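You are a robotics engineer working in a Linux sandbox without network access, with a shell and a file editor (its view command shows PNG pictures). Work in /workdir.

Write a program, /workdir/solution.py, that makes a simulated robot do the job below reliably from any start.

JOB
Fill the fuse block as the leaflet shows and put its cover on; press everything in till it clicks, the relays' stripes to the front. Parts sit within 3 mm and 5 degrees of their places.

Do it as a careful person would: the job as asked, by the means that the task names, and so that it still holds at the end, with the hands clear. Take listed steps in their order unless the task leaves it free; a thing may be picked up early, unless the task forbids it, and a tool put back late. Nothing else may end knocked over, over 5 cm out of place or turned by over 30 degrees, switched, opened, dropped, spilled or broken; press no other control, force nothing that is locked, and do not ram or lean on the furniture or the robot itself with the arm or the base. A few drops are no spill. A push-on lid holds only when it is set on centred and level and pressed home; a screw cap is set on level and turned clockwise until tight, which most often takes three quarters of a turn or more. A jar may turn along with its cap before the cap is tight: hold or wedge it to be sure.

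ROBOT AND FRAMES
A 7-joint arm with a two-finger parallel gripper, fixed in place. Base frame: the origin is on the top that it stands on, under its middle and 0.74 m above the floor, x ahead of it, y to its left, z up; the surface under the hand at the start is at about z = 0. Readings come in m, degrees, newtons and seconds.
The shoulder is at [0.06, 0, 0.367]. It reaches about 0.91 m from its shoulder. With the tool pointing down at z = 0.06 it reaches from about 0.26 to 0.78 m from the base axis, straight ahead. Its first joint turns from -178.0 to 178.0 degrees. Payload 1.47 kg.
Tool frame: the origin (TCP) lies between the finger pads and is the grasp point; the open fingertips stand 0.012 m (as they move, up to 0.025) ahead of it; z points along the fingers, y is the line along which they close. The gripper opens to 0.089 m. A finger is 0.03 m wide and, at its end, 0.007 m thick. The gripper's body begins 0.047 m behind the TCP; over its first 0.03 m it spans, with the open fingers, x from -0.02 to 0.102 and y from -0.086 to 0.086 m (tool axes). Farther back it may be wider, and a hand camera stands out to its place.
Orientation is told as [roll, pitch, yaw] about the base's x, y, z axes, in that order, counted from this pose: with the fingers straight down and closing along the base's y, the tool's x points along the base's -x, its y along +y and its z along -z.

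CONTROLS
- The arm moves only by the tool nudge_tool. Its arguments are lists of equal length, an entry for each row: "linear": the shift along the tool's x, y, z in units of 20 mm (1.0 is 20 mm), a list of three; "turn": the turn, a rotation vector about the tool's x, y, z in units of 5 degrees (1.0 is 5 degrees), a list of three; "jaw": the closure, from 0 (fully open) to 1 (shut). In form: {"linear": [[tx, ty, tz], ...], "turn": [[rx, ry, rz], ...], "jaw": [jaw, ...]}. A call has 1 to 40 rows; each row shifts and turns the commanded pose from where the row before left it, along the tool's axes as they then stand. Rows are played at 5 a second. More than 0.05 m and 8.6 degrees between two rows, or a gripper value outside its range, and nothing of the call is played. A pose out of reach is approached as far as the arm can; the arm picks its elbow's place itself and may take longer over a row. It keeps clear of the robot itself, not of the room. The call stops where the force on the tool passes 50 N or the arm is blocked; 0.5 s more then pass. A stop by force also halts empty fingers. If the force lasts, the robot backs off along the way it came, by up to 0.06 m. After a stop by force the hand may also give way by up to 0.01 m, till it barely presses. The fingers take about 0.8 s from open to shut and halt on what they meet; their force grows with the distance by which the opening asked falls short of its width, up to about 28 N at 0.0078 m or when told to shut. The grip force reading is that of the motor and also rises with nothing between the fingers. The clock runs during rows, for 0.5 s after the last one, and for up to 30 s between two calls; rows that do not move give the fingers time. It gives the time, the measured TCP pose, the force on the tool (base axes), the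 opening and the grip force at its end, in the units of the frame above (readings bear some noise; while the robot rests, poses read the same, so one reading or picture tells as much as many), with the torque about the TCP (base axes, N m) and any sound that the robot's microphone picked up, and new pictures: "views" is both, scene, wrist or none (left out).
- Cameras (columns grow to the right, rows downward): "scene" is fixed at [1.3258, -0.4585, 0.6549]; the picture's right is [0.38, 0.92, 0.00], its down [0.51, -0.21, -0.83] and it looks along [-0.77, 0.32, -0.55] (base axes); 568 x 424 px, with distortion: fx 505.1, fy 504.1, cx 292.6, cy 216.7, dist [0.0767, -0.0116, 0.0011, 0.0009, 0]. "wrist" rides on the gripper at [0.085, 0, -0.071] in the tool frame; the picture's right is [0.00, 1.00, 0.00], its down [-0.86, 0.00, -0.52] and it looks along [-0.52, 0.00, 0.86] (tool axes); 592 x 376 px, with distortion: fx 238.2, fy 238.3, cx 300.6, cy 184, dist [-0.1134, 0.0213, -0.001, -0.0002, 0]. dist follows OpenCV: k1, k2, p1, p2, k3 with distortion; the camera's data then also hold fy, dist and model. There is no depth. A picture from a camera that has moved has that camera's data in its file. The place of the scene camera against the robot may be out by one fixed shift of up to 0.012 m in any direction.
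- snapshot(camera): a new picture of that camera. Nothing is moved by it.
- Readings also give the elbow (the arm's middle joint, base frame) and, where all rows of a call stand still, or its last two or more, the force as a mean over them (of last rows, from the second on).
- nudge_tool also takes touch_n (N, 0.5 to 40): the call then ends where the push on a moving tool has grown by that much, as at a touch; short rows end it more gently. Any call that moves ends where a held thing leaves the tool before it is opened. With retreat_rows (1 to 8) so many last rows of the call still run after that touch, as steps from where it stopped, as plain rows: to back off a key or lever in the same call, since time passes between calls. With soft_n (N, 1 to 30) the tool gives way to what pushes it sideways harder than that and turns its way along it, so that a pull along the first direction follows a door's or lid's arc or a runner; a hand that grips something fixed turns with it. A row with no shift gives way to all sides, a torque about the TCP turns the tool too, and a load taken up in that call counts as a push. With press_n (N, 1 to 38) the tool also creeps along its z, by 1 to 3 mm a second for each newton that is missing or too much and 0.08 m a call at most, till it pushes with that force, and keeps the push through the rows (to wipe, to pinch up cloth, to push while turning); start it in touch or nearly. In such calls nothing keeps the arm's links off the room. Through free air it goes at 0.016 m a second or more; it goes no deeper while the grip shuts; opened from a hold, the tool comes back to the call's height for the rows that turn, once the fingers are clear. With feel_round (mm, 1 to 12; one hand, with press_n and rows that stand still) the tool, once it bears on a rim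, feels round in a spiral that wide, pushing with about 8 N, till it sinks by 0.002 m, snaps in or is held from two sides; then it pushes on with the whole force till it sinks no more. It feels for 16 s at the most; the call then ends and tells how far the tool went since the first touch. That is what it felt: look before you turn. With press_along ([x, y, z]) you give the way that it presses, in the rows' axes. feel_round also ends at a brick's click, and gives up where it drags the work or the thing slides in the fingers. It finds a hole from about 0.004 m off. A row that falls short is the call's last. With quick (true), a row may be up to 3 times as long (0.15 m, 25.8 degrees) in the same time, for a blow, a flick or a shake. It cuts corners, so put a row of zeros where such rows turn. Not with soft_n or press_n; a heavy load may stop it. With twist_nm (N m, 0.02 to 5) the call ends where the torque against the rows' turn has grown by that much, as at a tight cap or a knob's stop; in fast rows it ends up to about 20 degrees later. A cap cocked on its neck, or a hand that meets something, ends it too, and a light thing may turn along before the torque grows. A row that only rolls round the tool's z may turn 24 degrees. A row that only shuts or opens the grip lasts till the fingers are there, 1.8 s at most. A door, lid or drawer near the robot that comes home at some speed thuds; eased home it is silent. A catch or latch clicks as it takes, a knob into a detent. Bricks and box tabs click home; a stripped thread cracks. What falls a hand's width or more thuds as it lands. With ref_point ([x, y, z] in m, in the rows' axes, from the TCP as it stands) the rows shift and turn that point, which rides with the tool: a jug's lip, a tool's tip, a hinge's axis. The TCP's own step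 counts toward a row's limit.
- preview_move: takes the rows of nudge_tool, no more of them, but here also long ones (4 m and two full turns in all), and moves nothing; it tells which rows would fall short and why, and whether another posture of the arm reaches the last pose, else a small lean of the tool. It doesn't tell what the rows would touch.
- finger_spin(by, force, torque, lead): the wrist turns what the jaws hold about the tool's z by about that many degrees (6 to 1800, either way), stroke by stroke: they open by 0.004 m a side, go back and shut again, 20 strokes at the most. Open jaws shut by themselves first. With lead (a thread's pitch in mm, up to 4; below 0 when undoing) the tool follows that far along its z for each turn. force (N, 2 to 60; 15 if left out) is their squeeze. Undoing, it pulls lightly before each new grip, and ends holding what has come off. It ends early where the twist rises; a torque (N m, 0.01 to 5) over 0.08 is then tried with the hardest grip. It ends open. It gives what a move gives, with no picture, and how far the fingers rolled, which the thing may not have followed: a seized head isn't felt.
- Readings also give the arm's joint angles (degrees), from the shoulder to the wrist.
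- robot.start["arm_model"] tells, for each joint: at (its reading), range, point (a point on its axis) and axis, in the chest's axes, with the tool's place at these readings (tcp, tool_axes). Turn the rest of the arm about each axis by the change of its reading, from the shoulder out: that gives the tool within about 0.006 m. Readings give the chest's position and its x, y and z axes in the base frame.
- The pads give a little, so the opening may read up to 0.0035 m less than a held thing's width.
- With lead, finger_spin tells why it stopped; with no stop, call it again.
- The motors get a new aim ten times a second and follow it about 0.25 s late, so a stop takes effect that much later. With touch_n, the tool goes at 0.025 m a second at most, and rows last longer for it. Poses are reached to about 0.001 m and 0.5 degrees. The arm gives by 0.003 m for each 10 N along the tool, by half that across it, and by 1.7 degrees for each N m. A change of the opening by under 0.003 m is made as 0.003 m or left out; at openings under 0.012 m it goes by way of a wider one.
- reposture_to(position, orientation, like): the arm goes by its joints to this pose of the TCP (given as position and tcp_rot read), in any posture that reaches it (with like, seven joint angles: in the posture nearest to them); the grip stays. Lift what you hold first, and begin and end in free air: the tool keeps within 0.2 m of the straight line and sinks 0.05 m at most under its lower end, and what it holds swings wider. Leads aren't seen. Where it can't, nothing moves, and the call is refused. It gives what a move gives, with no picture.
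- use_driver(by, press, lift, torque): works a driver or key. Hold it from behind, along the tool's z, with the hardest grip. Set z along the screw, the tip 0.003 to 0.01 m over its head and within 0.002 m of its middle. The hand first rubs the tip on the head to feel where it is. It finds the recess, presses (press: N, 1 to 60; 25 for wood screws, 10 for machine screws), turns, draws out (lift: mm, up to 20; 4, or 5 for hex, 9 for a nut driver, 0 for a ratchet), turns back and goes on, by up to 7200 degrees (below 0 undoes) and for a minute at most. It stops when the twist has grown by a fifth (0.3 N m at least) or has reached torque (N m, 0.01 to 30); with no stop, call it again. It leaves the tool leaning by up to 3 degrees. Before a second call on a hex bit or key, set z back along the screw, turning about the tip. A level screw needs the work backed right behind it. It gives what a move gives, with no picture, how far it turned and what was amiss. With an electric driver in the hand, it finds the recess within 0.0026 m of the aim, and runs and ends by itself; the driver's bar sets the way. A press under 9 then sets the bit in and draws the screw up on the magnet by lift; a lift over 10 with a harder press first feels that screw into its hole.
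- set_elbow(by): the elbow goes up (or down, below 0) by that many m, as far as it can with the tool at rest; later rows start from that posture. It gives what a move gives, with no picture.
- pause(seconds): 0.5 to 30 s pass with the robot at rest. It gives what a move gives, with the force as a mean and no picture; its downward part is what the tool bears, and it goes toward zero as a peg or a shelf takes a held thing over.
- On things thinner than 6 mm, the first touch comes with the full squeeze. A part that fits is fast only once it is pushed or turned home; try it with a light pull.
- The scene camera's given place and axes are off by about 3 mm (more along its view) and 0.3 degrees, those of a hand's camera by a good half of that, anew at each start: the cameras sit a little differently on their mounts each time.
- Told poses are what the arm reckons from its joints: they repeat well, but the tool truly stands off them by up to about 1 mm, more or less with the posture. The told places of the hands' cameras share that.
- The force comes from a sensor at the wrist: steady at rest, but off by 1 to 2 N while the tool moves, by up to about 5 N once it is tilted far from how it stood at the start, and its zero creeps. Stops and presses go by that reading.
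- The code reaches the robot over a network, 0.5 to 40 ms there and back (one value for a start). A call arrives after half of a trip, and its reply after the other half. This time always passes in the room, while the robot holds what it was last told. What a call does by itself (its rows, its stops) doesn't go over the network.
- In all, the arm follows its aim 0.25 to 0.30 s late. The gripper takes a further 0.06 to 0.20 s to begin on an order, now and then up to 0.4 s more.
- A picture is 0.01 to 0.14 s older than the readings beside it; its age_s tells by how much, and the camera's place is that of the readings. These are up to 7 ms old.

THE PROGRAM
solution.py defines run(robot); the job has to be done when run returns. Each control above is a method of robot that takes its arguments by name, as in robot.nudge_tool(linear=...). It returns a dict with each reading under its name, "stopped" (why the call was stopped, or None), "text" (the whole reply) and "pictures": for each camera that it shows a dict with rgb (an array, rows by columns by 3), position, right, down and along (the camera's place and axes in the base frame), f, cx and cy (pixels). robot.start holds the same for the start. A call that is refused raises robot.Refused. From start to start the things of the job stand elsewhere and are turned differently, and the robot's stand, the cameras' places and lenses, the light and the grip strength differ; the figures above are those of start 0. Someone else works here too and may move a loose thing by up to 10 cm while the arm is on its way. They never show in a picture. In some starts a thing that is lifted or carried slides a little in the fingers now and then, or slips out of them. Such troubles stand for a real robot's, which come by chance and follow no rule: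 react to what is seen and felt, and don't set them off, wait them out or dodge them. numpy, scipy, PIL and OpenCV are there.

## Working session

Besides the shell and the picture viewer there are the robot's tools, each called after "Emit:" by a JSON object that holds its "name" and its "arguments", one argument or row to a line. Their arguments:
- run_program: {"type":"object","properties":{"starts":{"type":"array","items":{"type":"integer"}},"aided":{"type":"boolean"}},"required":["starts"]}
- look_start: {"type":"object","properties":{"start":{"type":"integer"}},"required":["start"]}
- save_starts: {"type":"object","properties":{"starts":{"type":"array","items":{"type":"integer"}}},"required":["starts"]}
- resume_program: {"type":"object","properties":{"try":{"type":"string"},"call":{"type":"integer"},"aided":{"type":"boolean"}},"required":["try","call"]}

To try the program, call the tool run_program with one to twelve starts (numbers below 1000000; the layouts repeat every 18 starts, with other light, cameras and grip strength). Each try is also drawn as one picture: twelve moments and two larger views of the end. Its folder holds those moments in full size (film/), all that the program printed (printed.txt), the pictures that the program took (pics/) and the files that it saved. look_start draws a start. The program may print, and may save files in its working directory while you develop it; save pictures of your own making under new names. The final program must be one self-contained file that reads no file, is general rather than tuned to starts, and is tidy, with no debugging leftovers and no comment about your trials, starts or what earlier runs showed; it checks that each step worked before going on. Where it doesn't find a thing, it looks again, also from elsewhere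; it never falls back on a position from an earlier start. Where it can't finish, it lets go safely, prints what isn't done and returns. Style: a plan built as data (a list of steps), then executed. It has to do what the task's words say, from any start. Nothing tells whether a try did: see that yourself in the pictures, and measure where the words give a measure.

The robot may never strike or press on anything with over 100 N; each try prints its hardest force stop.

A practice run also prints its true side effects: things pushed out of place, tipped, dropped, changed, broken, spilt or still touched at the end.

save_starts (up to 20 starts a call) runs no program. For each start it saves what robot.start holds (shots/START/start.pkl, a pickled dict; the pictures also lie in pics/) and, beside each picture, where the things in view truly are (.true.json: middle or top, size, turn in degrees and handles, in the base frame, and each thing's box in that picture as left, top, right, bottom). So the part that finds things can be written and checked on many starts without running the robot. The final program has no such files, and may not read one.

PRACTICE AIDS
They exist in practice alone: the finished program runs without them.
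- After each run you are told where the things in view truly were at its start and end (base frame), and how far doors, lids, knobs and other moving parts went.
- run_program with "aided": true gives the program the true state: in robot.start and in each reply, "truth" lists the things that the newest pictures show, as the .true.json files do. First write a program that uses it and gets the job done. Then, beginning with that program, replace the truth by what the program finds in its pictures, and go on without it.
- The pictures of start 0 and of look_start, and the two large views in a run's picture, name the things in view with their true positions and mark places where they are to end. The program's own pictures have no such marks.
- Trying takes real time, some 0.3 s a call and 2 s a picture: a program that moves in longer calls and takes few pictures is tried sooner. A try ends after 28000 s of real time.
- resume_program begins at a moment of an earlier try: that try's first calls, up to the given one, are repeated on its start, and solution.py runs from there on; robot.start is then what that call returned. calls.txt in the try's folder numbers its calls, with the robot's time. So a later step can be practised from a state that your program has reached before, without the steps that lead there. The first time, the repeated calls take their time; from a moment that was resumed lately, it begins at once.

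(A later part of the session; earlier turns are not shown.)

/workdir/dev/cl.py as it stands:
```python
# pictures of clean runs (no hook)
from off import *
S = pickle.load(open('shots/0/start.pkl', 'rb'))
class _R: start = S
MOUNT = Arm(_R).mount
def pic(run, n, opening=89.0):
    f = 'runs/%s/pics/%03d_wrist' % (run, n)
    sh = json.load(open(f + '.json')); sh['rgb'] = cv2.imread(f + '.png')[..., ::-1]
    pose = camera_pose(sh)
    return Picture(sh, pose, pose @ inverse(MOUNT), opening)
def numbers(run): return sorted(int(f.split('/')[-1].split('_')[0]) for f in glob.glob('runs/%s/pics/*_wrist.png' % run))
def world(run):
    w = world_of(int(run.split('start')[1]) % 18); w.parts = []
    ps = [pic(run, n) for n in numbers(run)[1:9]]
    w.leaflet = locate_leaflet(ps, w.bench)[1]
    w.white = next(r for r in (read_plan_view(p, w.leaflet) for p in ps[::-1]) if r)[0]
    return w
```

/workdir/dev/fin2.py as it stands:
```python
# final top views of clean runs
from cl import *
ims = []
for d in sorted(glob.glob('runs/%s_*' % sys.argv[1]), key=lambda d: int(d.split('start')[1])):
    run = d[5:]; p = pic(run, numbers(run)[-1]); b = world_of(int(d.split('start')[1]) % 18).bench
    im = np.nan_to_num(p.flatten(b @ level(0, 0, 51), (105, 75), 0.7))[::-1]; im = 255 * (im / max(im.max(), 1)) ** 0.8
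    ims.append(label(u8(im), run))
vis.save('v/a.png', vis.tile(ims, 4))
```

Emit:
{"name": "run_program", "arguments": {
  "starts": [99,100,101,102,103,104,105,106,107,108,109,110]
}}

```text
start 99: the program ran to its end; ended at 885 s after 543 calls; force stops 1, the hardest at 50 N; side effects: none; picture: runs/045_start99/film.png
truly, at the start (base frame, m): blade fuse middle [0.555, 0.19, 0.004], turned -30.0 degrees; blade fuse middle [0.314, 0.057, 0.004], turned 152.0 degrees; blade fuse middle [0.176, -0.151, 0.004], turned 33.0 degrees; blade fuse middle [0.326, -0.111, 0.004], turned 11.0 degrees; blade fuse middle [0.367, 0.178, 0.004], turned -22.0 degrees; blade fuse middle [0.382, -0.09, 0.004], turned 56.0 degrees; blade fuse middle [0.273, 0.195, 0.004], turned -59.0 degrees; blade fuse middle [0.473, -0.08, 0.004], turned 76.0 degrees; plug-in relay middle [0.551, -0.088, 0.014], turned 174.0 degrees; plug-in relay middle [0.625, 0.142, 0.025], turned 0.0 degrees; plug-in relay middle [0.625, 0.08, 0.025], turned 0.0 degrees; fuse cover middle [0.82, 0.139, 0.03], turned 32.0 degrees; leaflet middle [0.486, 0.345, 0.133], turned 0.0 degrees
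truly, at the end (base frame, m): blade fuse middle [0.51, 0.008, 0.033], turned 180.0 degrees; blade fuse middle [0.43, 0.044, 0.032], turned -180.0 degrees; blade fuse middle [0.43, 0.008, 0.032], turned 180.0 degrees; blade fuse middle [0.51, 0.044, 0.033], turned -180.0 degrees; blade fuse middle [0.39, 0.008, 0.032], turned 180.0 degrees; blade fuse middle [0.47, 0.044, 0.033], turned -180.0 degrees; blade fuse middle [0.47, 0.008, 0.032], turned -180.0 degrees; blade fuse middle [0.39, 0.044, 0.032], turned 180.0 degrees; plug-in relay middle [0.396, 0.086, 0.035], turned 0.0 degrees; plug-in relay middle [0.45, 0.086, 0.035], turned 0.0 degrees; plug-in relay middle [0.504, 0.086, 0.035], turned 0.0 degrees; fuse cover middle [0.45, 0.05, 0.05], turned -180.0 degrees; leaflet middle [0.486, 0.345, 0.133], turned 0.0 degrees

start 100: the program ran to its end; ended at 990 s after 580 calls; force stops 0; side effects: none; picture: runs/045_start100/film.png
truly, at the start (base frame, m): blade fuse middle [0.447, -0.071, 0.004], turned -77.0 degrees; blade fuse middle [0.402, 0.335, 0.004], turned 72.0 degrees; blade fuse middle [0.399, 0.193, 0.004], turned 50.0 degrees; blade fuse middle [0.682, 0.266, 0.004], turned 98.0 degrees; blade fuse middle [0.49, 0.004, 0.004], turned 149.0 degrees; blade fuse middle [0.609, 0.042, 0.004], turned -54.0 degrees; blade fuse middle [0.481, 0.333, 0.004], turned -150.0 degrees; blade fuse middle [0.277, 0.068, 0.004], turned -110.0 degrees; plug-in relay middle [0.278, -0.03, 0.025], turned -135.0 degrees; plug-in relay middle [0.41, -0.147, 0.014], turned 24.0 degrees; plug-in relay middle [0.322, -0.074, 0.025], turned -135.0 degrees; fuse cover middle [0.206, -0.239, 0.03], turned 142.0 degrees; leaflet middle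 [0.678, -0.091, 0.133], turned -138.0 degrees
truly, at the end (base frame, m): blade fuse middle [0.463, 0.118, 0.033], turned 45.0 degrees; blade fuse middle [0.434, 0.089, 0.032], turned 45.0 degrees; blade fuse middle [0.406, 0.061, 0.032], turned 45.0 degrees; blade fuse middle [0.381, 0.087, 0.033], turned -135.0 degrees; blade fuse middle [0.437, 0.143, 0.032], turned 45.0 degrees; blade fuse middle [0.409, 0.115, 0.032], turned 45.0 degrees; blade fuse middle [0.378, 0.033, 0.032], turned 45.0 degrees; blade fuse middle [0.352, 0.058, 0.033], turned -135.0 degrees; plug-in relay middle [0.488, 0.084, 0.036], turned -135.0 degrees; plug-in relay middle [0.45, 0.045, 0.035], turned -135.0 degrees; plug-in relay middle [0.412, 0.007, 0.035], turned -135.0 degrees; fuse cover middle [0.424, 0.071, 0.05], turned -135.0 degrees

start 101: the program ran to its end; ended at 1029 s after 593 calls; force stops 1, the hardest at 50 N; side effects: none; picture: runs/045_start101/film.png
truly, at the start (base frame, m): blade fuse middle [0.282, 0.669, 0.004], turned 96.0 degrees; blade fuse middle [0.486, 0.594, 0.004], turned -52.0 degrees; blade fuse middle [0.128, 0.641, 0.004], turned -109.0 degrees; blade fuse middle [0.347, 0.356, 0.004], turned 140.0 degrees; blade fuse middle [0.167, 0.462, 0.004], turned 78.0 degrees; blade fuse middle [0.111, 0.348, 0.004], turned 4.0 degrees; blade fuse middle [0.131, 0.577, 0.004], turned -30.0 degrees; blade fuse middle [0.366, 0.418, 0.004], turned 72.0 degrees; plug-in relay middle [0.218, 0.175, 0.025], turned -90.0 degrees; plug-in relay middle [0.244, 0.096, 0.014], turned 87.0 degrees; plug-in relay middle [0.28, 0.175, 0.025], turned -90.0 degrees; fuse cover middle [0.239, -0.072, 0.03], turned 74.0 degrees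; leaflet middle [0.54, 0.33, 0.133], turned -95.0 degrees
truly, at the end (base frame, m): blade fuse middle [0.208, 0.29, 0.033], turned 90.0 degrees; blade fuse middle [0.244, 0.37, 0.033], turned 90.0 degrees; blade fuse middle [0.208, 0.37, 0.033], turned 90.0 degrees; blade fuse middle [0.244, 0.29, 0.033], turned 90.0 degrees; blade fuse middle [0.208, 0.41, 0.032], turned 90.0 degrees; blade fuse middle [0.244, 0.33, 0.033], turned 90.0 degrees; blade fuse middle [0.208, 0.33, 0.033], turned 90.0 degrees; blade fuse middle [0.244, 0.41, 0.033], turned 90.0 degrees; plug-in relay middle [0.286, 0.404, 0.035], turned -90.0 degrees; plug-in relay middle [0.286, 0.35, 0.035], turned -90.0 degrees; plug-in relay middle [0.286, 0.296, 0.036], turned -90.0 degrees; fuse cover middle [0.25, 0.35, 0.05], turned 90.0 degrees

start 102: the program ran to its end; ended at 1157 s after 690 calls; force stops 0; side effects: none; picture: runs/045_start102/film.png
truly, at the start (base frame, m): blade fuse middle [0.412, -0.101, 0.004], turned -14.0 degrees; blade fuse middle [0.385, -0.479, 0.004], turned -6.0 degrees; blade fuse middle [0.107, -0.383, 0.004], turned -149.0 degrees; blade fuse middle [0.364, -0.414, 0.004], turned -138.0 degrees; blade fuse middle [0.228, -0.326, 0.007], turned -1.0 degrees; blade fuse middle [0.356, -0.541, 0.004], turned -169.0 degrees; blade fuse middle [0.405, -0.341, 0.004], turned 62.0 degrees; blade fuse middle [0.037, -0.255, 0.004], turned -27.0 degrees; plug-in relay middle [0.094, -0.574, 0.014], turned -57.0 degrees; plug-in relay middle [0.342, -0.625, 0.025], turned -90.0 degrees; plug-in relay middle [0.28, -0.625, 0.025], turned -90.0 degrees; fuse cover middle [0.149, -0.776, 0.03], turned -175.0 degrees; leaflet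 middle [0.544, -0.485, 0.133], turned -89.0 degrees
truly, at the end (base frame, m): blade fuse middle [0.208, -0.51, 0.032], turned 90.0 degrees; blade fuse middle [0.244, -0.43, 0.032], turned 90.0 degrees; blade fuse middle [0.208, -0.43, 0.033], turned 90.0 degrees; blade fuse middle [0.244, -0.51, 0.032], turned 90.0 degrees; blade fuse middle [0.208, -0.39, 0.033], turned 90.0 degrees; blade fuse middle [0.244, -0.47, 0.032], turned 90.0 degrees; blade fuse middle [0.208, -0.47, 0.032], turned 90.0 degrees; blade fuse middle [0.244, -0.39, 0.032], turned 90.0 degrees; plug-in relay middle [0.286, -0.396, 0.035], turned -90.0 degrees; plug-in relay middle [0.286, -0.45, 0.035], turned -90.0 degrees; plug-in relay middle [0.286, -0.504, 0.035], turned -90.0 degrees; fuse cover middle [0.25, -0.45, 0.05], turned 90.0 degrees

start 103: the program ran to its end; ended at 1043 s after 626 calls; force stops 2, the hardest at 50 N; side effects: none; picture: runs/045_start103/film.png
truly, at the start (base frame, m): blade fuse middle [0.499, -0.221, 0.004], turned -140.0 degrees; blade fuse middle [0.458, -0.312, 0.004], turned 102.0 degrees; blade fuse middle [0.533, 0.032, 0.004], turned 148.0 degrees; blade fuse middle [0.382, -0.293, 0.004], turned -179.0 degrees; blade fuse middle [0.222, -0.07, 0.004], turned -10.0 degrees; blade fuse middle [0.576, -0.263, 0.004], turned -141.0 degrees; blade fuse middle [0.657, 0.046, 0.004], turned -170.0 degrees; blade fuse middle [0.355, 0.138, 0.004], turned 145.0 degrees; plug-in relay middle [0.664, -0.213, 0.014], turned -31.0 degrees; plug-in relay middle [0.792, 0.037, 0.014], turned 96.0 degrees; plug-in relay middle [0.725, -0.07, 0.025], turned 0.0 degrees; fuse cover middle [0.904, -0.079, 0.03], turned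 -178.0 degrees; leaflet middle [0.658, 0.2, 0.133], turned -1.0 degrees
truly, at the end (base frame, m): blade fuse middle [0.49, -0.106, 0.033], turned 180.0 degrees; blade fuse middle [0.53, -0.106, 0.033], turned 180.0 degrees; blade fuse middle [0.57, -0.106, 0.032], turned 180.0 degrees; blade fuse middle [0.57, -0.142, 0.033], turned 180.0 degrees; blade fuse middle [0.49, -0.142, 0.032], turned 180.0 degrees; blade fuse middle [0.53, -0.142, 0.033], turned 180.0 degrees; blade fuse middle [0.61, -0.106, 0.032], turned 180.0 degrees; blade fuse middle [0.61, -0.142, 0.033], turned 180.0 degrees; plug-in relay middle [0.496, -0.064, 0.035], turned 0.0 degrees; plug-in relay middle [0.55, -0.064, 0.035], turned 0.0 degrees; plug-in relay middle [0.604, -0.064, 0.035], turned 0.0 degrees; fuse cover middle [0.55, -0.1, 0.05], turned 0.0 degrees; leaflet middle [0.658, 0.2, 0.133], turned -1.0 degrees

start 104: the program ran to its end; ended at 995 s after 596 calls; force stops 1, the hardest at 50 N; side effects: none; picture: runs/045_start104/film.png
truly, at the start (base frame, m): blade fuse middle [0.499, 0.339, 0.004], turned 106.0 degrees; blade fuse middle [0.532, -0.042, 0.004], turned 168.0 degrees; blade fuse middle [0.577, 0.071, 0.004], turned -9.0 degrees; blade fuse middle [0.63, 0.023, 0.004], turned 47.0 degrees; blade fuse middle [0.369, 0.192, 0.004], turned -2.0 degrees; blade fuse middle [0.599, 0.332, 0.004], turned -134.0 degrees; blade fuse middle [0.694, 0.242, 0.004], turned -22.0 degrees; blade fuse middle [0.675, 0.092, 0.004], turned -113.0 degrees; plug-in relay middle [0.278, -0.03, 0.025], turned -135.0 degrees; plug-in relay middle [0.453, -0.123, 0.014], turned -57.0 degrees; plug-in relay middle [0.322, -0.074, 0.025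], turned -135.0 degrees; fuse cover middle [0.17, -0.163, 0.03], turned -172.0 degrees
truly, at the end (base frame, m): blade fuse middle [0.352, 0.058, 0.033], turned -135.0 degrees; blade fuse middle [0.434, 0.089, 0.033], turned 45.0 degrees; blade fuse middle [0.406, 0.061, 0.033], turned 45.0 degrees; blade fuse middle [0.378, 0.033, 0.033], turned 45.0 degrees; blade fuse middle [0.437, 0.143, 0.033], turned 45.0 degrees; blade fuse middle [0.409, 0.115, 0.032], turned 45.0 degrees; blade fuse middle [0.381, 0.086, 0.033], turned -135.0 degrees; blade fuse middle [0.463, 0.118, 0.033], turned 45.0 degrees; plug-in relay middle [0.488, 0.084, 0.035], turned -135.0 degrees; plug-in relay middle [0.45, 0.045, 0.035], turned -135.0 degrees; plug-in relay middle [0.412, 0.007, 0.035], turned -135.0 degrees; fuse cover middle [0.424, 0.071, 0.05], turned 45.0 degrees

start 105: the program ran to its end; ended at 1009 s after 599 calls; force stops 0; side effects: none; picture: runs/045_start105/film.png
truly, at the start (base frame, m): blade fuse middle [0.328, -0.266, 0.004], turned -35.0 degrees; blade fuse middle [0.25, -0.253, 0.004], turned -136.0 degrees; blade fuse middle [-0.071, -0.265, 0.004], turned -108.0 degrees; blade fuse middle [0.056, -0.375, 0.004], turned 104.0 degrees; blade fuse middle [0.269, -0.202, 0.004], turned 145.0 degrees; blade fuse middle [0.153, -0.324, 0.005], turned -76.0 degrees; blade fuse middle [0.219, -0.104, 0.004], turned -51.0 degrees; blade fuse middle [0.05, -0.464, 0.004], turned -71.0 degrees; plug-in relay middle [0.205, -0.54, 0.014], turned 146.0 degrees; plug-in relay middle [0.436, -0.447, 0.025], turned -45.0 degrees; plug-in relay middle [0.393, -0.491, 0.025], turned -45.0 degrees; fuse cover middle [0.489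, -0.651, 0.03], turned -69.0 degrees; leaflet middle [0.515, -0.25, 0.133], turned -47.0 degrees
truly, at the end (base frame, m): blade fuse middle [0.201, -0.351, 0.033], turned 135.0 degrees; blade fuse middle [0.229, -0.379, 0.032], turned 135.0 degrees; blade fuse middle [0.204, -0.405, 0.033], turned 135.0 degrees; blade fuse middle [0.286, -0.436, 0.032], turned 135.0 degrees; blade fuse middle [0.176, -0.376, 0.033], turned 135.0 degrees; blade fuse middle [0.258, -0.407, 0.033], turned 135.0 degrees; blade fuse middle [0.232, -0.433, 0.032], turned 135.0 degrees; blade fuse middle [0.261, -0.461, 0.032], turned 135.0 degrees; plug-in relay middle [0.235, -0.325, 0.035], turned -45.0 degrees; plug-in relay middle [0.273, -0.363, 0.035], turned -45.0 degrees; plug-in relay middle [0.311, -0.402, 0.035], turned -45.0 degrees; fuse cover middle [0.248, -0.389, 0.05], turned -45.0 degrees

start 106: the program ran to its end; ended at 1032 s after 622 calls; force stops 1, the hardest at 50 N; side effects: none; picture: runs/045_start106/film.png
truly, at the start (base frame, m): blade fuse middle [0.562, 0.038, 0.004], turned 3.0 degrees; blade fuse middle [0.417, -0.083, 0.004], turned -129.0 degrees; blade fuse middle [0.491, -0.328, 0.004], turned 118.0 degrees; blade fuse middle [0.215, -0.203, 0.004], turned 86.0 degrees; blade fuse middle [0.541, -0.236, 0.004], turned 163.0 degrees; blade fuse middle [0.403, 0.04, 0.004], turned 16.0 degrees; blade fuse middle [0.417, -0.258, 0.004], turned 42.0 degrees; blade fuse middle [0.432, -0.172, 0.004], turned 139.0 degrees; plug-in relay middle [0.725, -0.132, 0.025], turned 0.0 degrees; plug-in relay middle [0.725, -0.008, 0.025], turned 0.0 degrees; plug-in relay middle [0.725, -0.07, 0.025], turned 0.0 degrees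; fuse cover middle [0.894, -0.028, 0.03], turned -69.0 degrees
truly, at the end (base frame, m): blade fuse middle [0.61, -0.142, 0.032], turned -180.0 degrees; blade fuse middle [0.53, -0.106, 0.032], turned 180.0 degrees; blade fuse middle [0.53, -0.142, 0.033], turned 180.0 degrees; blade fuse middle [0.57, -0.142, 0.032], turned -180.0 degrees; blade fuse middle [0.49, -0.142, 0.033], turned 180.0 degrees; blade fuse middle [0.57, -0.106, 0.032], turned -180.0 degrees; blade fuse middle [0.61, -0.106, 0.033], turned -180.0 degrees; blade fuse middle [0.49, -0.106, 0.033], turned 180.0 degrees; plug-in relay middle [0.496, -0.064, 0.035], turned 0.0 degrees; plug-in relay middle [0.55, -0.064, 0.035], turned 0.0 degrees; plug-in relay middle [0.604, -0.064, 0.035], turned 0.0 degrees; fuse cover middle [0.55, -0.1, 0.05], turned 0.0 degrees
Trying again: the blue fuse was not gripped.

start 107: the program ran to its end; ended at 1124 s after 670 calls; force stops 1, the hardest at 50 N; side effects: none; picture: runs/045_start107/film.png
truly, at the start (base frame, m): blade fuse middle [0.05, 0.439, 0.004], turned 109.0 degrees; blade fuse middle [0.393, 0.447, 0.004], turned -72.0 degrees; blade fuse middle [0.322, 0.382, 0.004], turned -134.0 degrees; blade fuse middle [0.245, 0.63, 0.004], turned -35.0 degrees; blade fuse middle [0.254, 0.544, 0.004], turned -104.0 degrees; blade fuse middle [0.371, 0.306, 0.004], turned -160.0 degrees; blade fuse middle [0.165, 0.589, 0.004], turned 172.0 degrees; blade fuse middle [0.42, 0.529, 0.004], turned 172.0 degrees; plug-in relay middle [0.218, 0.075, 0.025], turned -90.0 degrees; plug-in relay middle [0.342, 0.075, 0.025], turned -90.0 degrees; plug-in relay middle [0.28, 0.075, 0.025], turned -90.0 degrees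; fuse cover middle [0.34, -0.136, 0.03], turned -172.0 degrees
truly, at the end (base frame, m): blade fuse middle [0.244, 0.31, 0.032], turned 90.0 degrees; blade fuse middle [0.244, 0.27, 0.032], turned 90.0 degrees; blade fuse middle [0.208, 0.27, 0.033], turned -90.0 degrees; blade fuse middle [0.244, 0.19, 0.033], turned -90.0 degrees; blade fuse middle [0.208, 0.31, 0.033], turned 90.0 degrees; blade fuse middle [0.244, 0.23, 0.032], turned -90.0 degrees; blade fuse middle [0.208, 0.23, 0.033], turned -90.0 degrees; blade fuse middle [0.208, 0.19, 0.034], turned -90.0 degrees; plug-in relay middle [0.286, 0.304, 0.035], turned -90.0 degrees; plug-in relay middle [0.286, 0.25, 0.035], turned -90.0 degrees; plug-in relay middle [0.286, 0.196, 0.036], turned -90.0 degrees; fuse cover middle [0.25, 0.25, 0.05], turned -90.0 degrees; leaflet middle [0.526, 0.269, 0.133], turned -90.0 degrees
Trying again: the yellow fuse was not gripped.
Trying again: the yellow fuse was not gripped.

start 108: the program ran to its end; ended at 1086 s after 644 calls; force stops 2, the hardest at 50 N; side effects: none; picture: runs/045_start108/film.png
truly, at the start (base frame, m): blade fuse middle [0.264, -0.256, 0.004], turned 10.0 degrees; blade fuse middle [0.383, -0.093, 0.008], turned -26.0 degrees; blade fuse middle [0.158, 0.03, 0.004], turned -9.0 degrees; blade fuse middle [0.476, -0.016, 0.004], turned -106.0 degrees; blade fuse middle [0.541, 0.043, 0.004], turned -14.0 degrees; blade fuse middle [0.436, -0.243, 0.004], turned 43.0 degrees; blade fuse middle [0.57, -0.228, 0.004], turned 41.0 degrees; blade fuse middle [0.428, 0.037, 0.004], turned -49.0 degrees; plug-in relay middle [0.753, -0.11, 0.014], turned 122.0 degrees; plug-in relay middle [0.675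, -0.008, 0.025], turned 0.0 degrees; plug-in relay middle [0.675, -0.07, 0.025], turned 0.0 degrees; fuse cover middle [0.875, -0.013, 0.03], turned 83.0 degrees; leaflet middle [0.485, 0.196, 0.133], turned 4.0 degrees
truly, at the end (base frame, m): blade fuse middle [0.56, -0.142, 0.033], turned 180.0 degrees; blade fuse middle [0.48, -0.106, 0.032], turned 180.0 degrees; blade fuse middle [0.48, -0.142, 0.033], turned 180.0 degrees; blade fuse middle [0.56, -0.106, 0.032], turned 180.0 degrees; blade fuse middle [0.44, -0.142, 0.033], turned 180.0 degrees; blade fuse middle [0.52, -0.106, 0.033], turned 180.0 degrees; blade fuse middle [0.52, -0.142, 0.033], turned 180.0 degrees; blade fuse middle [0.44, -0.106, 0.033], turned 180.0 degrees; plug-in relay middle [0.446, -0.064, 0.035], turned 0.0 degrees; plug-in relay middle [0.5, -0.064, 0.035], turned 0.0 degrees; plug-in relay middle [0.554, -0.064, 0.035], turned 0.0 degrees; fuse cover middle [0.5, -0.1, 0.05], turned 180.0 degrees; leaflet middle [0.485, 0.196, 0.133], turned 4.0 degrees
Trying again: the orange fuse is no longer where it was.
Trying again: the yellow fuse is no longer where it was.

start 109: the program ran to its end; ended at 966 s after 570 calls; force stops 0; side effects: none; picture: runs/045_start109/film.png
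truly, at the start (base frame, m): blade fuse middle [0.442, 0.31, 0.004], turned -86.0 degrees; blade fuse middle [0.378, -0.049, 0.004], turned 89.0 degrees; blade fuse middle [0.338, 0.203, 0.004], turned 107.0 degrees; blade fuse middle [0.58, 0.078, 0.004], turned -17.0 degrees; blade fuse middle [0.684, 0.071, 0.004], turned 176.0 degrees; blade fuse middle [0.34, 0.114, 0.004], turned -47.0 degrees; blade fuse middle [0.583, 0.354, 0.004], turned -121.0 degrees; blade fuse middle [0.519, 0.31, 0.004], turned 145.0 degrees; plug-in relay middle [0.213, 0.122, 0.014], turned 37.0 degrees; plug-in relay middle [0.366, -0.118, 0.025], turned -135.0 degrees; plug-in relay middle [0.322, -0.074, 0.025], turned -135.0 degrees; fuse cover middle [0.161, -0.169, 0.03], turned 110.0 degrees
truly, at the end (base frame, m): blade fuse middle [0.463, 0.118, 0.032], turned 45.0 degrees; blade fuse middle [0.434, 0.089, 0.032], turned 45.0 degrees; blade fuse middle [0.409, 0.115, 0.032], turned 45.0 degrees; blade fuse middle [0.378, 0.033, 0.034], turned 45.0 degrees; blade fuse middle [0.437, 0.143, 0.033], turned 45.0 degrees; blade fuse middle [0.406, 0.061, 0.033], turned 45.0 degrees; blade fuse middle [0.381, 0.087, 0.033], turned -135.0 degrees; blade fuse middle [0.352, 0.058, 0.033], turned -135.0 degrees; plug-in relay middle [0.488, 0.084, 0.035], turned -135.0 degrees; plug-in relay middle [0.45, 0.045, 0.035], turned -135.0 degrees; plug-in relay middle [0.412, 0.007, 0.035], turned -135.0 degrees; fuse cover middle [0.424, 0.071, 0.05], turned 45.0 degrees; leaflet middle [0.542, -0.217, 0.133], turned -143.0 degrees

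start 110: the program ran to its end; ended at 1089 s after 655 calls; force stops 1, the hardest at 50 N; side effects: none; picture: runs/045_start110/film.png
truly, at the start (base frame, m): blade fuse middle [0.544, 0.053, 0.004], turned 112.0 degrees; blade fuse middle [0.454, 0.048, 0.004], turned -107.0 degrees; blade fuse middle [0.493, -0.275, 0.004], turned -124.0 degrees; blade fuse middle [0.377, 0.108, 0.004], turned 66.0 degrees; blade fuse middle [0.257, 0.12, 0.004], turned 7.0 degrees; blade fuse middle [0.544, -0.182, 0.004], turned 179.0 degrees; blade fuse middle [0.642, -0.175, 0.004], turned -117.0 degrees; blade fuse middle [0.664, -0.067, 0.006], turned 0.0 degrees; plug-in relay middle [0.599, -0.257, 0.014], turned 60.0 degrees; plug-in relay middle [0.656, 0.029, 0.014], turned 176.0 degrees; plug-in relay middle [0.725, -0.02, 0.025], turned 0.0 degrees; fuse cover middle [0.906, -0.06, 0.03], turned 146.0 degrees; leaflet middle [0.535, 0.257, 0.133], turned -1.0 degrees
truly, at the end (base frame, m): blade fuse middle [0.491, -0.056, 0.032], turned -180.0 degrees; blade fuse middle [0.53, -0.056, 0.033], turned 180.0 degrees; blade fuse middle [0.53, -0.092, 0.033], turned 180.0 degrees; blade fuse middle [0.57, -0.092, 0.033], turned -180.0 degrees; blade fuse middle [0.49, -0.092, 0.033], turned 180.0 degrees; blade fuse middle [0.57, -0.056, 0.033], turned 180.0 degrees; blade fuse middle [0.61, -0.056, 0.033], turned -180.0 degrees; blade fuse middle [0.61, -0.092, 0.032], turned 180.0 degrees; plug-in relay middle [0.496, -0.014, 0.035], turned 0.0 degrees; plug-in relay middle [0.55, -0.014, 0.035], turned 0.0 degrees; plug-in relay middle [0.604, -0.014, 0.035], turned 0.0 degrees; fuse cover middle [0.55, -0.05, 0.05], turned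 0.0 degrees; leaflet middle [0.535, 0.257, 0.133], turned -1.0 degrees
Trying again: the green fuse was not gripped.
```

```bash
cd /workdir; cp solution.py good_045.py; python dev/fin2.py 045
```

```text
(no output)
```

View /workdir/v/a.png

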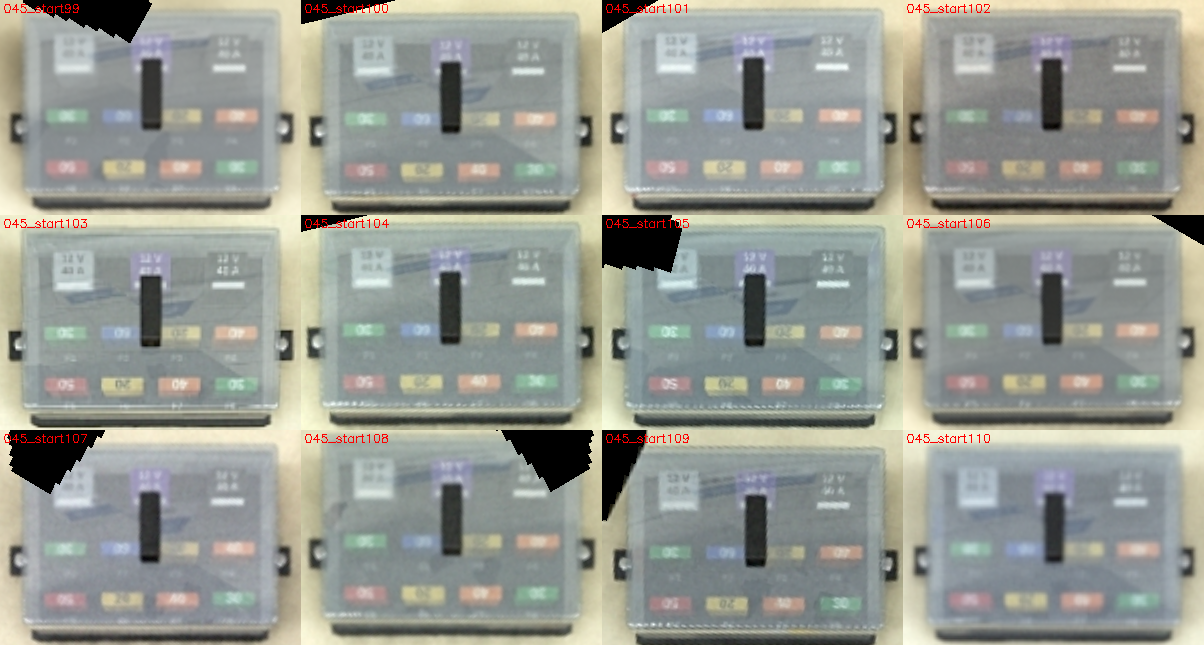

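Emit:
{"name": "run_program", "arguments": {
  "starts": [111,112,113,114,115,116,129,130,131,132,133,134]
}}

```text
start 111: the program ran to its end; ended at 1104 s after 651 calls; force stops 1, the hardest at 50 N; side effects: none; picture: runs/046_start111/film.png
truly, at the start (base frame, m): blade fuse middle [0.328, 0.096, 0.004], turned -105.0 degrees; blade fuse middle [0.166, -0.006, 0.004], turned -147.0 degrees; blade fuse middle [0.297, -0.156, 0.004], turned -112.0 degrees; blade fuse middle [0.562, -0.178, 0.004], turned -90.0 degrees; blade fuse middle [0.423, 0.058, 0.004], turned -113.0 degrees; blade fuse middle [0.438, -0.179, 0.004], turned 7.0 degrees; blade fuse middle [0.522, 0.072, 0.004], turned -154.0 degrees; plug-in relay middle [0.675, -0.082, 0.025], turned 0.0 degrees; plug-in relay middle [0.589, 0.06, 0.014], turned -165.0 degrees; plug-in relay middle [0.675, -0.02, 0.025], turned 0.0 degrees; fuse cover middle [0.847, -0.048, 0.03], turned 108.0 degrees; leaflet middle [0.523, 0.245, 0.133], turned -4.0 degrees
truly, at the end (base frame, m): blade fuse middle [0.56, -0.092, 0.032], turned 180.0 degrees; blade fuse middle [0.48, -0.056, 0.033], turned 180.0 degrees; blade fuse middle [0.48, -0.092, 0.033], turned -180.0 degrees; blade fuse middle [0.52, -0.092, 0.032], turned 180.0 degrees; blade fuse middle [0.44, -0.092, 0.032], turned 180.0 degrees; blade fuse middle [0.52, -0.056, 0.033], turned -180.0 degrees; blade fuse middle [0.56, -0.056, 0.033], turned 180.0 degrees; blade fuse middle [0.44, -0.056, 0.033], turned -180.0 degrees; plug-in relay middle [0.446, -0.014, 0.036], turned 0.0 degrees; plug-in relay middle [0.5, -0.014, 0.035], turned 0.0 degrees; plug-in relay middle [0.554, -0.014, 0.035], turned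 0.0 degrees; fuse cover middle [0.5, -0.05, 0.05], turned 180.0 degrees; leaflet middle [0.523, 0.245, 0.133], turned -4.0 degrees
Trying again: the purple relay slipped out of the fingers.
Trying again: the green fuse is no longer where it was.

start 112: the program ran to its end; ended at 918 s after 560 calls; force stops 1, the hardest at 50 N; side effects: none; picture: runs/046_start112/film.png
truly, at the start (base frame, m): blade fuse middle [0.392, -0.425, 0.004], turned 19.0 degrees; blade fuse middle [0.23, -0.591, 0.004], turned -46.0 degrees; blade fuse middle [0.256, -0.314, 0.004], turned 10.0 degrees; blade fuse middle [0.13, -0.492, 0.004], turned -69.0 degrees; blade fuse middle [0.041, -0.407, 0.004], turned 121.0 degrees; blade fuse middle [-0.086, -0.296, 0.004], turned 65.0 degrees; blade fuse middle [0.008, -0.238, 0.004], turned -87.0 degrees; blade fuse middle [0.257, -0.136, 0.004], turned 127.0 degrees; plug-in relay middle [0.225, -0.693, 0.014], turned -77.0 degrees; plug-in relay middle [0.436, -0.518, 0.025], turned -45.0 degrees; plug-in relay middle [0.393, -0.562, 0.025], turned -45.0 degrees; fuse cover middle [0.466, -0.686, 0.03], turned -117.0 degrees; leaflet middle [0.494, -0.273, 0.133], turned -45.0 degrees
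truly, at the end (base frame, m): blade fuse middle [0.201, -0.422, 0.032], turned 135.0 degrees; blade fuse middle [0.23, -0.45, 0.032], turned 135.0 degrees; blade fuse middle [0.258, -0.478, 0.033], turned 135.0 degrees; blade fuse middle [0.286, -0.506, 0.033], turned 135.0 degrees; blade fuse middle [0.176, -0.447, 0.033], turned 135.0 degrees; blade fuse middle [0.204, -0.475, 0.033], turned 135.0 degrees; blade fuse middle [0.232, -0.504, 0.033], turned 135.0 degrees; blade fuse middle [0.261, -0.532, 0.032], turned 135.0 degrees; plug-in relay middle [0.235, -0.396, 0.035], turned -45.0 degrees; plug-in relay middle [0.273, -0.434, 0.035], turned -45.0 degrees; plug-in relay middle [0.311, -0.472, 0.035], turned -45.0 degrees; fuse cover middle [0.248, -0.46, 0.05], turned -45.0 degrees; leaflet middle [0.494, -0.273, 0.133], turned -45.0 degrees

start 113: the program ran to its end; ended at 1094 s after 677 calls; force stops 1, the hardest at 50 N; side effects: none; picture: runs/046_start113/film.png
truly, at the start (base frame, m): blade fuse middle [0.231, -0.191, 0.004], turned -103.0 degrees; blade fuse middle [0.4, -0.239, 0.004], turned 16.0 degrees; blade fuse middle [0.381, -0.118, 0.008], turned -172.0 degrees; blade fuse middle [0.46, 0.014, 0.004], turned 158.0 degrees; blade fuse middle [0.189, 0.114, 0.004], turned 119.0 degrees; blade fuse middle [0.517, 0.032, 0.004], turned 76.0 degrees; blade fuse middle [0.396, 0.009, 0.004], turned 81.0 degrees; blade fuse middle [0.599, 0.013, 0.004], turned 3.0 degrees; plug-in relay middle [0.594, -0.195, 0.014], turned 37.0 degrees; plug-in relay middle [0.675, -0.008, 0.025], turned 0.0 degrees; plug-in relay middle [0.675, -0.07, 0.025], turned 0.0 degrees; fuse cover middle [0.829, -0.12, 0.03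], turned 158.0 degrees; leaflet middle [0.493, 0.194, 0.133], turned -6.0 degrees
truly, at the end (base frame, m): blade fuse middle [0.56, -0.142, 0.032], turned 180.0 degrees; blade fuse middle [0.48, -0.106, 0.033], turned -180.0 degrees; blade fuse middle [0.48, -0.142, 0.032], turned 180.0 degrees; blade fuse middle [0.56, -0.106, 0.033], turned 180.0 degrees; blade fuse middle [0.44, -0.142, 0.032], turned -180.0 degrees; blade fuse middle [0.52, -0.106, 0.033], turned -180.0 degrees; blade fuse middle [0.52, -0.142, 0.033], turned 180.0 degrees; blade fuse middle [0.44, -0.106, 0.032], turned 180.0 degrees; plug-in relay middle [0.446, -0.064, 0.035], turned 0.0 degrees; plug-in relay middle [0.5, -0.064, 0.035], turned 0.0 degrees; plug-in relay middle [0.554, -0.064, 0.035], turned 0.0 degrees; fuse cover middle [0.5, -0.1, 0.05], turned -180.0 degrees; leaflet middle [0.493, 0.194, 0.133], turned -6.0 degrees
Trying again: the grey relay is no longer where it was.
Trying again: the arm found no way.
Trying again: the clear cover is no longer where it was.

start 114: the program ran to its end; ended at 1794 s after 1025 calls; force stops 1, the hardest at 50 N; side effects: none; picture: runs/046_start114/film.png
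truly, at the start (base frame, m): blade fuse middle [0.542, -0.139, 0.004], turned 149.0 degrees; blade fuse middle [0.718, -0.23, 0.004], turned -11.0 degrees; blade fuse middle [0.386, -0.403, 0.004], turned -101.0 degrees; blade fuse middle [0.656, -0.359, 0.004], turned 43.0 degrees; blade fuse middle [0.476, -0.177, 0.004], turned -113.0 degrees; blade fuse middle [0.46, -0.282, 0.006], turned 156.0 degrees; blade fuse middle [0.328, -0.389, 0.004], turned 87.0 degrees; blade fuse middle [0.476, -0.343, 0.004], turned 67.0 degrees; plug-in relay middle [0.192, -0.101, 0.014], turned -90.0 degrees; plug-in relay middle [0.207, -0.389, 0.014], turned 70.0 degrees; plug-in relay middle [0.175, -0.28, 0.025], turned 180.0 degrees; fuse cover middle [-0.012, -0.261, 0.03], turned 47.0 degrees; leaflet middle [0.318, -0.546, 0.133], turned 178.0 degrees
truly, at the end (base frame, m): blade fuse middle [0.29, -0.208, 0.033], turned 180.0 degrees; blade fuse middle [0.37, -0.244, 0.033], turned 0.0 degrees; blade fuse middle [0.37, -0.208, 0.033], turned 0.0 degrees; blade fuse middle [0.33, -0.208, 0.032], turned 0.0 degrees; blade fuse middle [0.41, -0.208, 0.033], turned 0.0 degrees; blade fuse middle [0.33, -0.244, 0.033], turned 0.0 degrees; blade fuse middle [0.29, -0.244, 0.032], turned 0.0 degrees; blade fuse middle [0.41, -0.244, 0.032], turned 0.0 degrees; plug-in relay middle [0.404, -0.286, 0.035], turned 180.0 degrees; plug-in relay middle [0.35, -0.286, 0.036], turned 180.0 degrees; plug-in relay middle [0.296, -0.286, 0.035], turned 180.0 degrees; fuse cover middle [0.35, -0.25, 0.05], turned -180.0 degrees
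Trying again: the green fuse did not find its slots.
Trying again: the hand met something on its way down.
Trying again: the red fuse is no longer where it was.
Trying again: the orange fuse is not seated.
Trying again: the hand met something on its way down.

start 115: the program ran to its end; ended at 952 s after 592 calls; force stops 2, the hardest at 50 N; side effects: none; picture: runs/046_start115/film.png
truly, at the start (base frame, m): blade fuse middle [0.499, 0.017, 0.004], turned -114.0 degrees; blade fuse middle [0.325, -0.127, 0.004], turned 89.0 degrees; blade fuse middle [0.336, -0.34, 0.004], turned 71.0 degrees; blade fuse middle [0.461, -0.221, 0.004], turned -179.0 degrees; blade fuse middle [0.239, -0.296, 0.004], turned -27.0 degrees; blade fuse middle [0.536, -0.243, 0.004], turned -77.0 degrees; blade fuse middle [0.36, -0.244, 0.004], turned 85.0 degrees; blade fuse middle [0.155, -0.141, 0.004], turned -16.0 degrees; plug-in relay middle [0.625, -0.132, 0.025], turned 0.0 degrees; plug-in relay middle [0.625, -0.008, 0.025], turned 0.0 degrees; plug-in relay middle [0.625, -0.07, 0.025], turned 0.0 degrees; fuse cover middle [0.788, -0.232, 0.03], turned 103.0 degrees; leaflet middle [0.412, 0.186, 0.133], turned 4.0 degrees
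truly, at the end (base frame, m): blade fuse middle [0.39, -0.106, 0.033], turned 180.0 degrees; blade fuse middle [0.43, -0.106, 0.033], turned 0.0 degrees; blade fuse middle [0.43, -0.142, 0.033], turned 180.0 degrees; blade fuse middle [0.51, -0.106, 0.032], turned 180.0 degrees; blade fuse middle [0.39, -0.142, 0.032], turned -180.0 degrees; blade fuse middle [0.47, -0.106, 0.032], turned -180.0 degrees; blade fuse middle [0.47, -0.142, 0.033], turned 180.0 degrees; blade fuse middle [0.51, -0.142, 0.032], turned 180.0 degrees; plug-in relay middle [0.396, -0.064, 0.035], turned 0.0 degrees; plug-in relay middle [0.45, -0.064, 0.035], turned 0.0 degrees; plug-in relay middle [0.504, -0.064, 0.035], turned 0.0 degrees; fuse cover middle [0.45, -0.1, 0.05], turned 180.0 degrees; leaflet middle [0.412, 0.186, 0.133], turned 4.0 degrees

start 116: the program ran to its end; ended at 952 s after 566 calls; force stops 0; side effects: none; picture: runs/046_start116/film.png
truly, at the start (base frame, m): blade fuse middle [0.505, -0.316, 0.004], turned 84.0 degrees; blade fuse middle [0.573, -0.286, 0.004], turned -14.0 degrees; blade fuse middle [0.316, -0.307, 0.004], turned 28.0 degrees; blade fuse middle [0.271, 0.038, 0.004], turned 157.0 degrees; blade fuse middle [0.159, -0.125, 0.004], turned 143.0 degrees; blade fuse middle [0.443, -0.324, 0.004], turned -14.0 degrees; blade fuse middle [0.52, -0.038, 0.004], turned 87.0 degrees; blade fuse middle [0.434, -0.257, 0.004], turned -160.0 degrees; plug-in relay middle [0.675, -0.182, 0.025], turned 0.0 degrees; plug-in relay middle [0.675, -0.058, 0.025], turned 0.0 degrees; plug-in relay middle [0.675, -0.12, 0.025], turned 0.0 degrees; fuse cover middle [0.833, -0.312, 0.03], turned -1.0 degrees
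truly, at the end (base frame, m): blade fuse middle [0.56, -0.192, 0.032], turned 180.0 degrees; blade fuse middle [0.48, -0.156, 0.033], turned 180.0 degrees; blade fuse middle [0.48, -0.192, 0.032], turned 180.0 degrees; blade fuse middle [0.52, -0.192, 0.033], turned -180.0 degrees; blade fuse middle [0.44, -0.192, 0.032], turned 180.0 degrees; blade fuse middle [0.52, -0.156, 0.032], turned 180.0 degrees; blade fuse middle [0.56, -0.156, 0.033], turned 180.0 degrees; blade fuse middle [0.44, -0.156, 0.032], turned -180.0 degrees; plug-in relay middle [0.446, -0.114, 0.035], turned 0.0 degrees; plug-in relay middle [0.5, -0.114, 0.035], turned 0.0 degrees; plug-in relay middle [0.554, -0.114, 0.035], turned 0.0 degrees; fuse cover middle [0.5, -0.15, 0.05], turned 0.0 degrees

start 129: the program ran to its end; ended at 1005 s after 582 calls; force stops 0; side effects: none; picture: runs/046_start129/film.png
truly, at the start (base frame, m): blade fuse middle [0.328, 0.096, 0.004], turned -105.0 degrees; blade fuse middle [0.166, -0.006, 0.004], turned -147.0 degrees; blade fuse middle [0.258, 0.14, 0.004], turned 12.0 degrees; blade fuse middle [0.297, -0.156, 0.004], turned -112.0 degrees; blade fuse middle [0.562, -0.178, 0.004], turned -90.0 degrees; blade fuse middle [0.423, 0.058, 0.004], turned -113.0 degrees; blade fuse middle [0.438, -0.179, 0.004], turned 7.0 degrees; blade fuse middle [0.522, 0.072, 0.004], turned -154.0 degrees; plug-in relay middle [0.675, -0.082, 0.025], turned 0.0 degrees; plug-in relay middle [0.589, 0.06, 0.014], turned -165.0 degrees; plug-in relay middle [0.675, -0.02, 0.025], turned 0.0 degrees; fuse cover middle [0.847, -0.048, 0.03], turned 108.0 degrees
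truly, at the end (base frame, m): blade fuse middle [0.56, -0.092, 0.033], turned -180.0 degrees; blade fuse middle [0.48, -0.056, 0.033], turned 180.0 degrees; blade fuse middle [0.48, -0.092, 0.032], turned -180.0 degrees; blade fuse middle [0.52, -0.092, 0.033], turned 180.0 degrees; blade fuse middle [0.44, -0.092, 0.032], turned 180.0 degrees; blade fuse middle [0.52, -0.056, 0.033], turned 180.0 degrees; blade fuse middle [0.561, -0.056, 0.032], turned 180.0 degrees; blade fuse middle [0.44, -0.056, 0.033], turned 180.0 degrees; plug-in relay middle [0.446, -0.014, 0.035], turned 0.0 degrees; plug-in relay middle [0.5, -0.014, 0.035], turned 0.0 degrees; plug-in relay middle [0.554, -0.014, 0.036], turned 0.0 degrees; fuse cover middle [0.5, -0.05, 0.05], turned 180.0 degrees; leaflet middle [0.523, 0.245, 0.133], turned -4.0 degrees

start 130: the program ran to its end; ended at 928 s after 570 calls; force stops 1, the hardest at 50 N; side effects: none; picture: runs/046_start130/film.png
truly, at the start (base frame, m): blade fuse middle [0.392, -0.425, 0.004], turned 19.0 degrees; blade fuse middle [0.23, -0.591, 0.004], turned -46.0 degrees; blade fuse middle [0.256, -0.314, 0.004], turned 10.0 degrees; blade fuse middle [0.13, -0.492, 0.004], turned -69.0 degrees; blade fuse middle [0.041, -0.407, 0.004], turned 121.0 degrees; blade fuse middle [-0.086, -0.296, 0.004], turned 65.0 degrees; blade fuse middle [0.008, -0.238, 0.004], turned -87.0 degrees; blade fuse middle [0.257, -0.136, 0.004], turned 127.0 degrees; plug-in relay middle [0.225, -0.693, 0.014], turned -77.0 degrees; plug-in relay middle [0.436, -0.518, 0.025], turned -45.0 degrees; plug-in relay middle [0.393, -0.562, 0.025], turned -45.0 degrees; fuse cover middle [0.466, -0.686, 0.03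], turned -117.0 degrees; leaflet middle [0.494, -0.273, 0.133], turned -45.0 degrees
truly, at the end (base frame, m): blade fuse middle [0.201, -0.422, 0.032], turned 135.0 degrees; blade fuse middle [0.229, -0.45, 0.032], turned 135.0 degrees; blade fuse middle [0.258, -0.478, 0.032], turned 135.0 degrees; blade fuse middle [0.286, -0.506, 0.033], turned 135.0 degrees; blade fuse middle [0.176, -0.447, 0.032], turned 135.0 degrees; blade fuse middle [0.204, -0.475, 0.032], turned 135.0 degrees; blade fuse middle [0.232, -0.504, 0.033], turned 135.0 degrees; blade fuse middle [0.261, -0.532, 0.032], turned 135.0 degrees; plug-in relay middle [0.235, -0.396, 0.035], turned -45.0 degrees; plug-in relay middle [0.273, -0.434, 0.035], turned -45.0 degrees; plug-in relay middle [0.311, -0.472, 0.036], turned -45.0 degrees; fuse cover middle [0.248, -0.46, 0.05], turned -45.0 degrees; leaflet middle [0.494, -0.273, 0.133], turned -45.0 degrees
Trying again: the yellow fuse is no longer where it was.

start 131: the program ran to its end; ended at 1005 s after 603 calls; force stops 1, the hardest at 50 N; side effects: none; picture: runs/046_start131/film.png
truly, at the start (base frame, m): blade fuse middle [0.231, -0.191, 0.004], turned -103.0 degrees; blade fuse middle [0.4, -0.239, 0.004], turned 16.0 degrees; blade fuse middle [0.381, -0.118, 0.008], turned -172.0 degrees; blade fuse middle [0.46, 0.014, 0.004], turned 158.0 degrees; blade fuse middle [0.189, 0.114, 0.004], turned 119.0 degrees; blade fuse middle [0.517, 0.032, 0.004], turned 76.0 degrees; blade fuse middle [0.396, 0.009, 0.004], turned 81.0 degrees; blade fuse middle [0.599, 0.013, 0.004], turned 3.0 degrees; plug-in relay middle [0.594, -0.195, 0.014], turned 37.0 degrees; plug-in relay middle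 [0.675, -0.008, 0.025], turned 0.0 degrees; plug-in relay middle [0.675, -0.07, 0.025], turned 0.0 degrees; fuse cover middle [0.829, -0.12, 0.03], turned 158.0 degrees
truly, at the end (base frame, m): blade fuse middle [0.56, -0.142, 0.033], turned 180.0 degrees; blade fuse middle [0.48, -0.106, 0.033], turned -180.0 degrees; blade fuse middle [0.48, -0.142, 0.033], turned 180.0 degrees; blade fuse middle [0.56, -0.106, 0.032], turned 180.0 degrees; blade fuse middle [0.44, -0.142, 0.033], turned 180.0 degrees; blade fuse middle [0.52, -0.106, 0.033], turned 180.0 degrees; blade fuse middle [0.52, -0.142, 0.032], turned 180.0 degrees; blade fuse middle [0.44, -0.106, 0.033], turned 180.0 degrees; plug-in relay middle [0.446, -0.064, 0.035], turned 0.0 degrees; plug-in relay middle [0.5, -0.064, 0.035], turned 0.0 degrees; plug-in relay middle [0.554, -0.064, 0.035], turned 0.0 degrees; fuse cover middle [0.5, -0.1, 0.05], turned 180.0 degrees; leaflet middle [0.493, 0.194, 0.133], turned -6.0 degrees
Trying again: the arm found no way.

start 132: the program ran to its end; ended at 1096 s after 640 calls; force stops 0; side effects: none; picture: runs/046_start132/film.png
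truly, at the start (base frame, m): blade fuse middle [0.542, -0.139, 0.004], turned 149.0 degrees; blade fuse middle [0.718, -0.23, 0.004], turned -11.0 degrees; blade fuse middle [0.386, -0.403, 0.004], turned -101.0 degrees; blade fuse middle [0.656, -0.359, 0.004], turned 43.0 degrees; blade fuse middle [0.476, -0.177, 0.004], turned -113.0 degrees; blade fuse middle [0.46, -0.282, 0.006], turned 156.0 degrees; blade fuse middle [0.329, -0.389, 0.004], turned 87.0 degrees; blade fuse middle [0.476, -0.343, 0.004], turned 67.0 degrees; plug-in relay middle [0.192, -0.101, 0.014], turned -90.0 degrees; plug-in relay middle [0.207, -0.389, 0.014], turned 70.0 degrees; plug-in relay middle [0.175, -0.28, 0.025], turned -180.0 degrees; fuse cover middle [-0.012, -0.261, 0.03], turned 47.0 degrees; leaflet middle [0.318, -0.546, 0.133], turned 178.0 degrees
truly, at the end (base frame, m): blade fuse middle [0.29, -0.208, 0.033], turned -180.0 degrees; blade fuse middle [0.37, -0.244, 0.033], turned 0.0 degrees; blade fuse middle [0.37, -0.208, 0.032], turned 0.0 degrees; blade fuse middle [0.33, -0.208, 0.032], turned 180.0 degrees; blade fuse middle [0.41, -0.208, 0.032], turned 0.0 degrees; blade fuse middle [0.33, -0.244, 0.032], turned 0.0 degrees; blade fuse middle [0.29, -0.244, 0.033], turned 0.0 degrees; blade fuse middle [0.41, -0.244, 0.033], turned 0.0 degrees; plug-in relay middle [0.404, -0.286, 0.036], turned -180.0 degrees; plug-in relay middle [0.35, -0.286, 0.035], turned -180.0 degrees; plug-in relay middle [0.296, -0.286, 0.035], turned -180.0 degrees; fuse cover middle [0.35, -0.25, 0.05], turned -180.0 degrees

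start 133: the program ran to its end; ended at 878 s after 545 calls; force stops 0; side effects: none; picture: runs/046_start133/film.png
truly, at the start (base frame, m): blade fuse middle [0.499, 0.017, 0.004], turned -114.0 degrees; blade fuse middle [0.325, -0.127, 0.004], turned 89.0 degrees; blade fuse middle [0.336, -0.34, 0.004], turned 71.0 degrees; blade fuse middle [0.461, -0.221, 0.004], turned -179.0 degrees; blade fuse middle [0.239, -0.296, 0.004], turned -27.0 degrees; blade fuse middle [0.536, -0.243, 0.004], turned -77.0 degrees; blade fuse middle [0.36, -0.244, 0.004], turned 85.0 degrees; blade fuse middle [0.155, -0.141, 0.004], turned -16.0 degrees; plug-in relay middle [0.625, -0.132, 0.025], turned 0.0 degrees; plug-in relay middle [0.625, -0.008, 0.025], turned 0.0 degrees; plug-in relay middle [0.625, -0.07, 0.025], turned 0.0 degrees; fuse cover middle [0.788, -0.232, 0.03], turned 103.0 degrees; leaflet middle [0.412, 0.186, 0.133], turned 4.0 degrees
truly, at the end (base frame, m): blade fuse middle [0.39, -0.106, 0.032], turned 180.0 degrees; blade fuse middle [0.43, -0.106, 0.032], turned 0.0 degrees; blade fuse middle [0.43, -0.142, 0.032], turned -180.0 degrees; blade fuse middle [0.51, -0.106, 0.033], turned 180.0 degrees; blade fuse middle [0.39, -0.142, 0.033], turned 180.0 degrees; blade fuse middle [0.47, -0.106, 0.032], turned 180.0 degrees; blade fuse middle [0.47, -0.142, 0.032], turned 180.0 degrees; blade fuse middle [0.51, -0.142, 0.032], turned 180.0 degrees; plug-in relay middle [0.396, -0.064, 0.035], turned 0.0 degrees; plug-in relay middle [0.45, -0.064, 0.035], turned 0.0 degrees; plug-in relay middle [0.504, -0.064, 0.036], turned 0.0 degrees; fuse cover middle [0.45, -0.1, 0.05], turned -180.0 degrees; leaflet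 middle [0.412, 0.186, 0.133], turned 4.0 degrees
Trying again: the green fuse is no longer where it was.

start 134: the program ran to its end; ended at 937 s after 581 calls; force stops 1, the hardest at 50 N; side effects: none; picture: runs/046_start134/film.png
truly, at the start (base frame, m): blade fuse middle [0.505, -0.316, 0.004], turned 84.0 degrees; blade fuse middle [0.573, -0.286, 0.004], turned -14.0 degrees; blade fuse middle [0.316, -0.307, 0.004], turned 28.0 degrees; blade fuse middle [0.271, 0.038, 0.004], turned 157.0 degrees; blade fuse middle [0.159, -0.125, 0.004], turned 143.0 degrees; blade fuse middle [0.443, -0.324, 0.004], turned -14.0 degrees; blade fuse middle [0.52, -0.038, 0.004], turned 87.0 degrees; blade fuse middle [0.434, -0.257, 0.004], turned -160.0 degrees; plug-in relay middle [0.675, -0.182, 0.025], turned 0.0 degrees; plug-in relay middle [0.675, -0.058, 0.025], turned 0.0 degrees; plug-in relay middle [0.675, -0.12, 0.025], turned 0.0 degrees; fuse cover middle [0.833, -0.312, 0.03], turned -1.0 degrees; leaflet middle [0.638, 0.113, 0.133], turned -1.0 degrees
truly, at the end (base frame, m): blade fuse middle [0.56, -0.192, 0.032], turned 180.0 degrees; blade fuse middle [0.48, -0.156, 0.032], turned 180.0 degrees; blade fuse middle [0.48, -0.192, 0.032], turned 180.0 degrees; blade fuse middle [0.52, -0.192, 0.033], turned 180.0 degrees; blade fuse middle [0.44, -0.192, 0.032], turned 180.0 degrees; blade fuse middle [0.52, -0.156, 0.033], turned 180.0 degrees; blade fuse middle [0.56, -0.156, 0.032], turned 180.0 degrees; blade fuse middle [0.44, -0.156, 0.033], turned 180.0 degrees; plug-in relay middle [0.446, -0.114, 0.035], turned 0.0 degrees; plug-in relay middle [0.5, -0.114, 0.035], turned 0.0 degrees; plug-in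 relay middle [0.554, -0.114, 0.035], turned 0.0 degrees; fuse cover middle [0.5, -0.15, 0.05], turned 0.0 degrees
```

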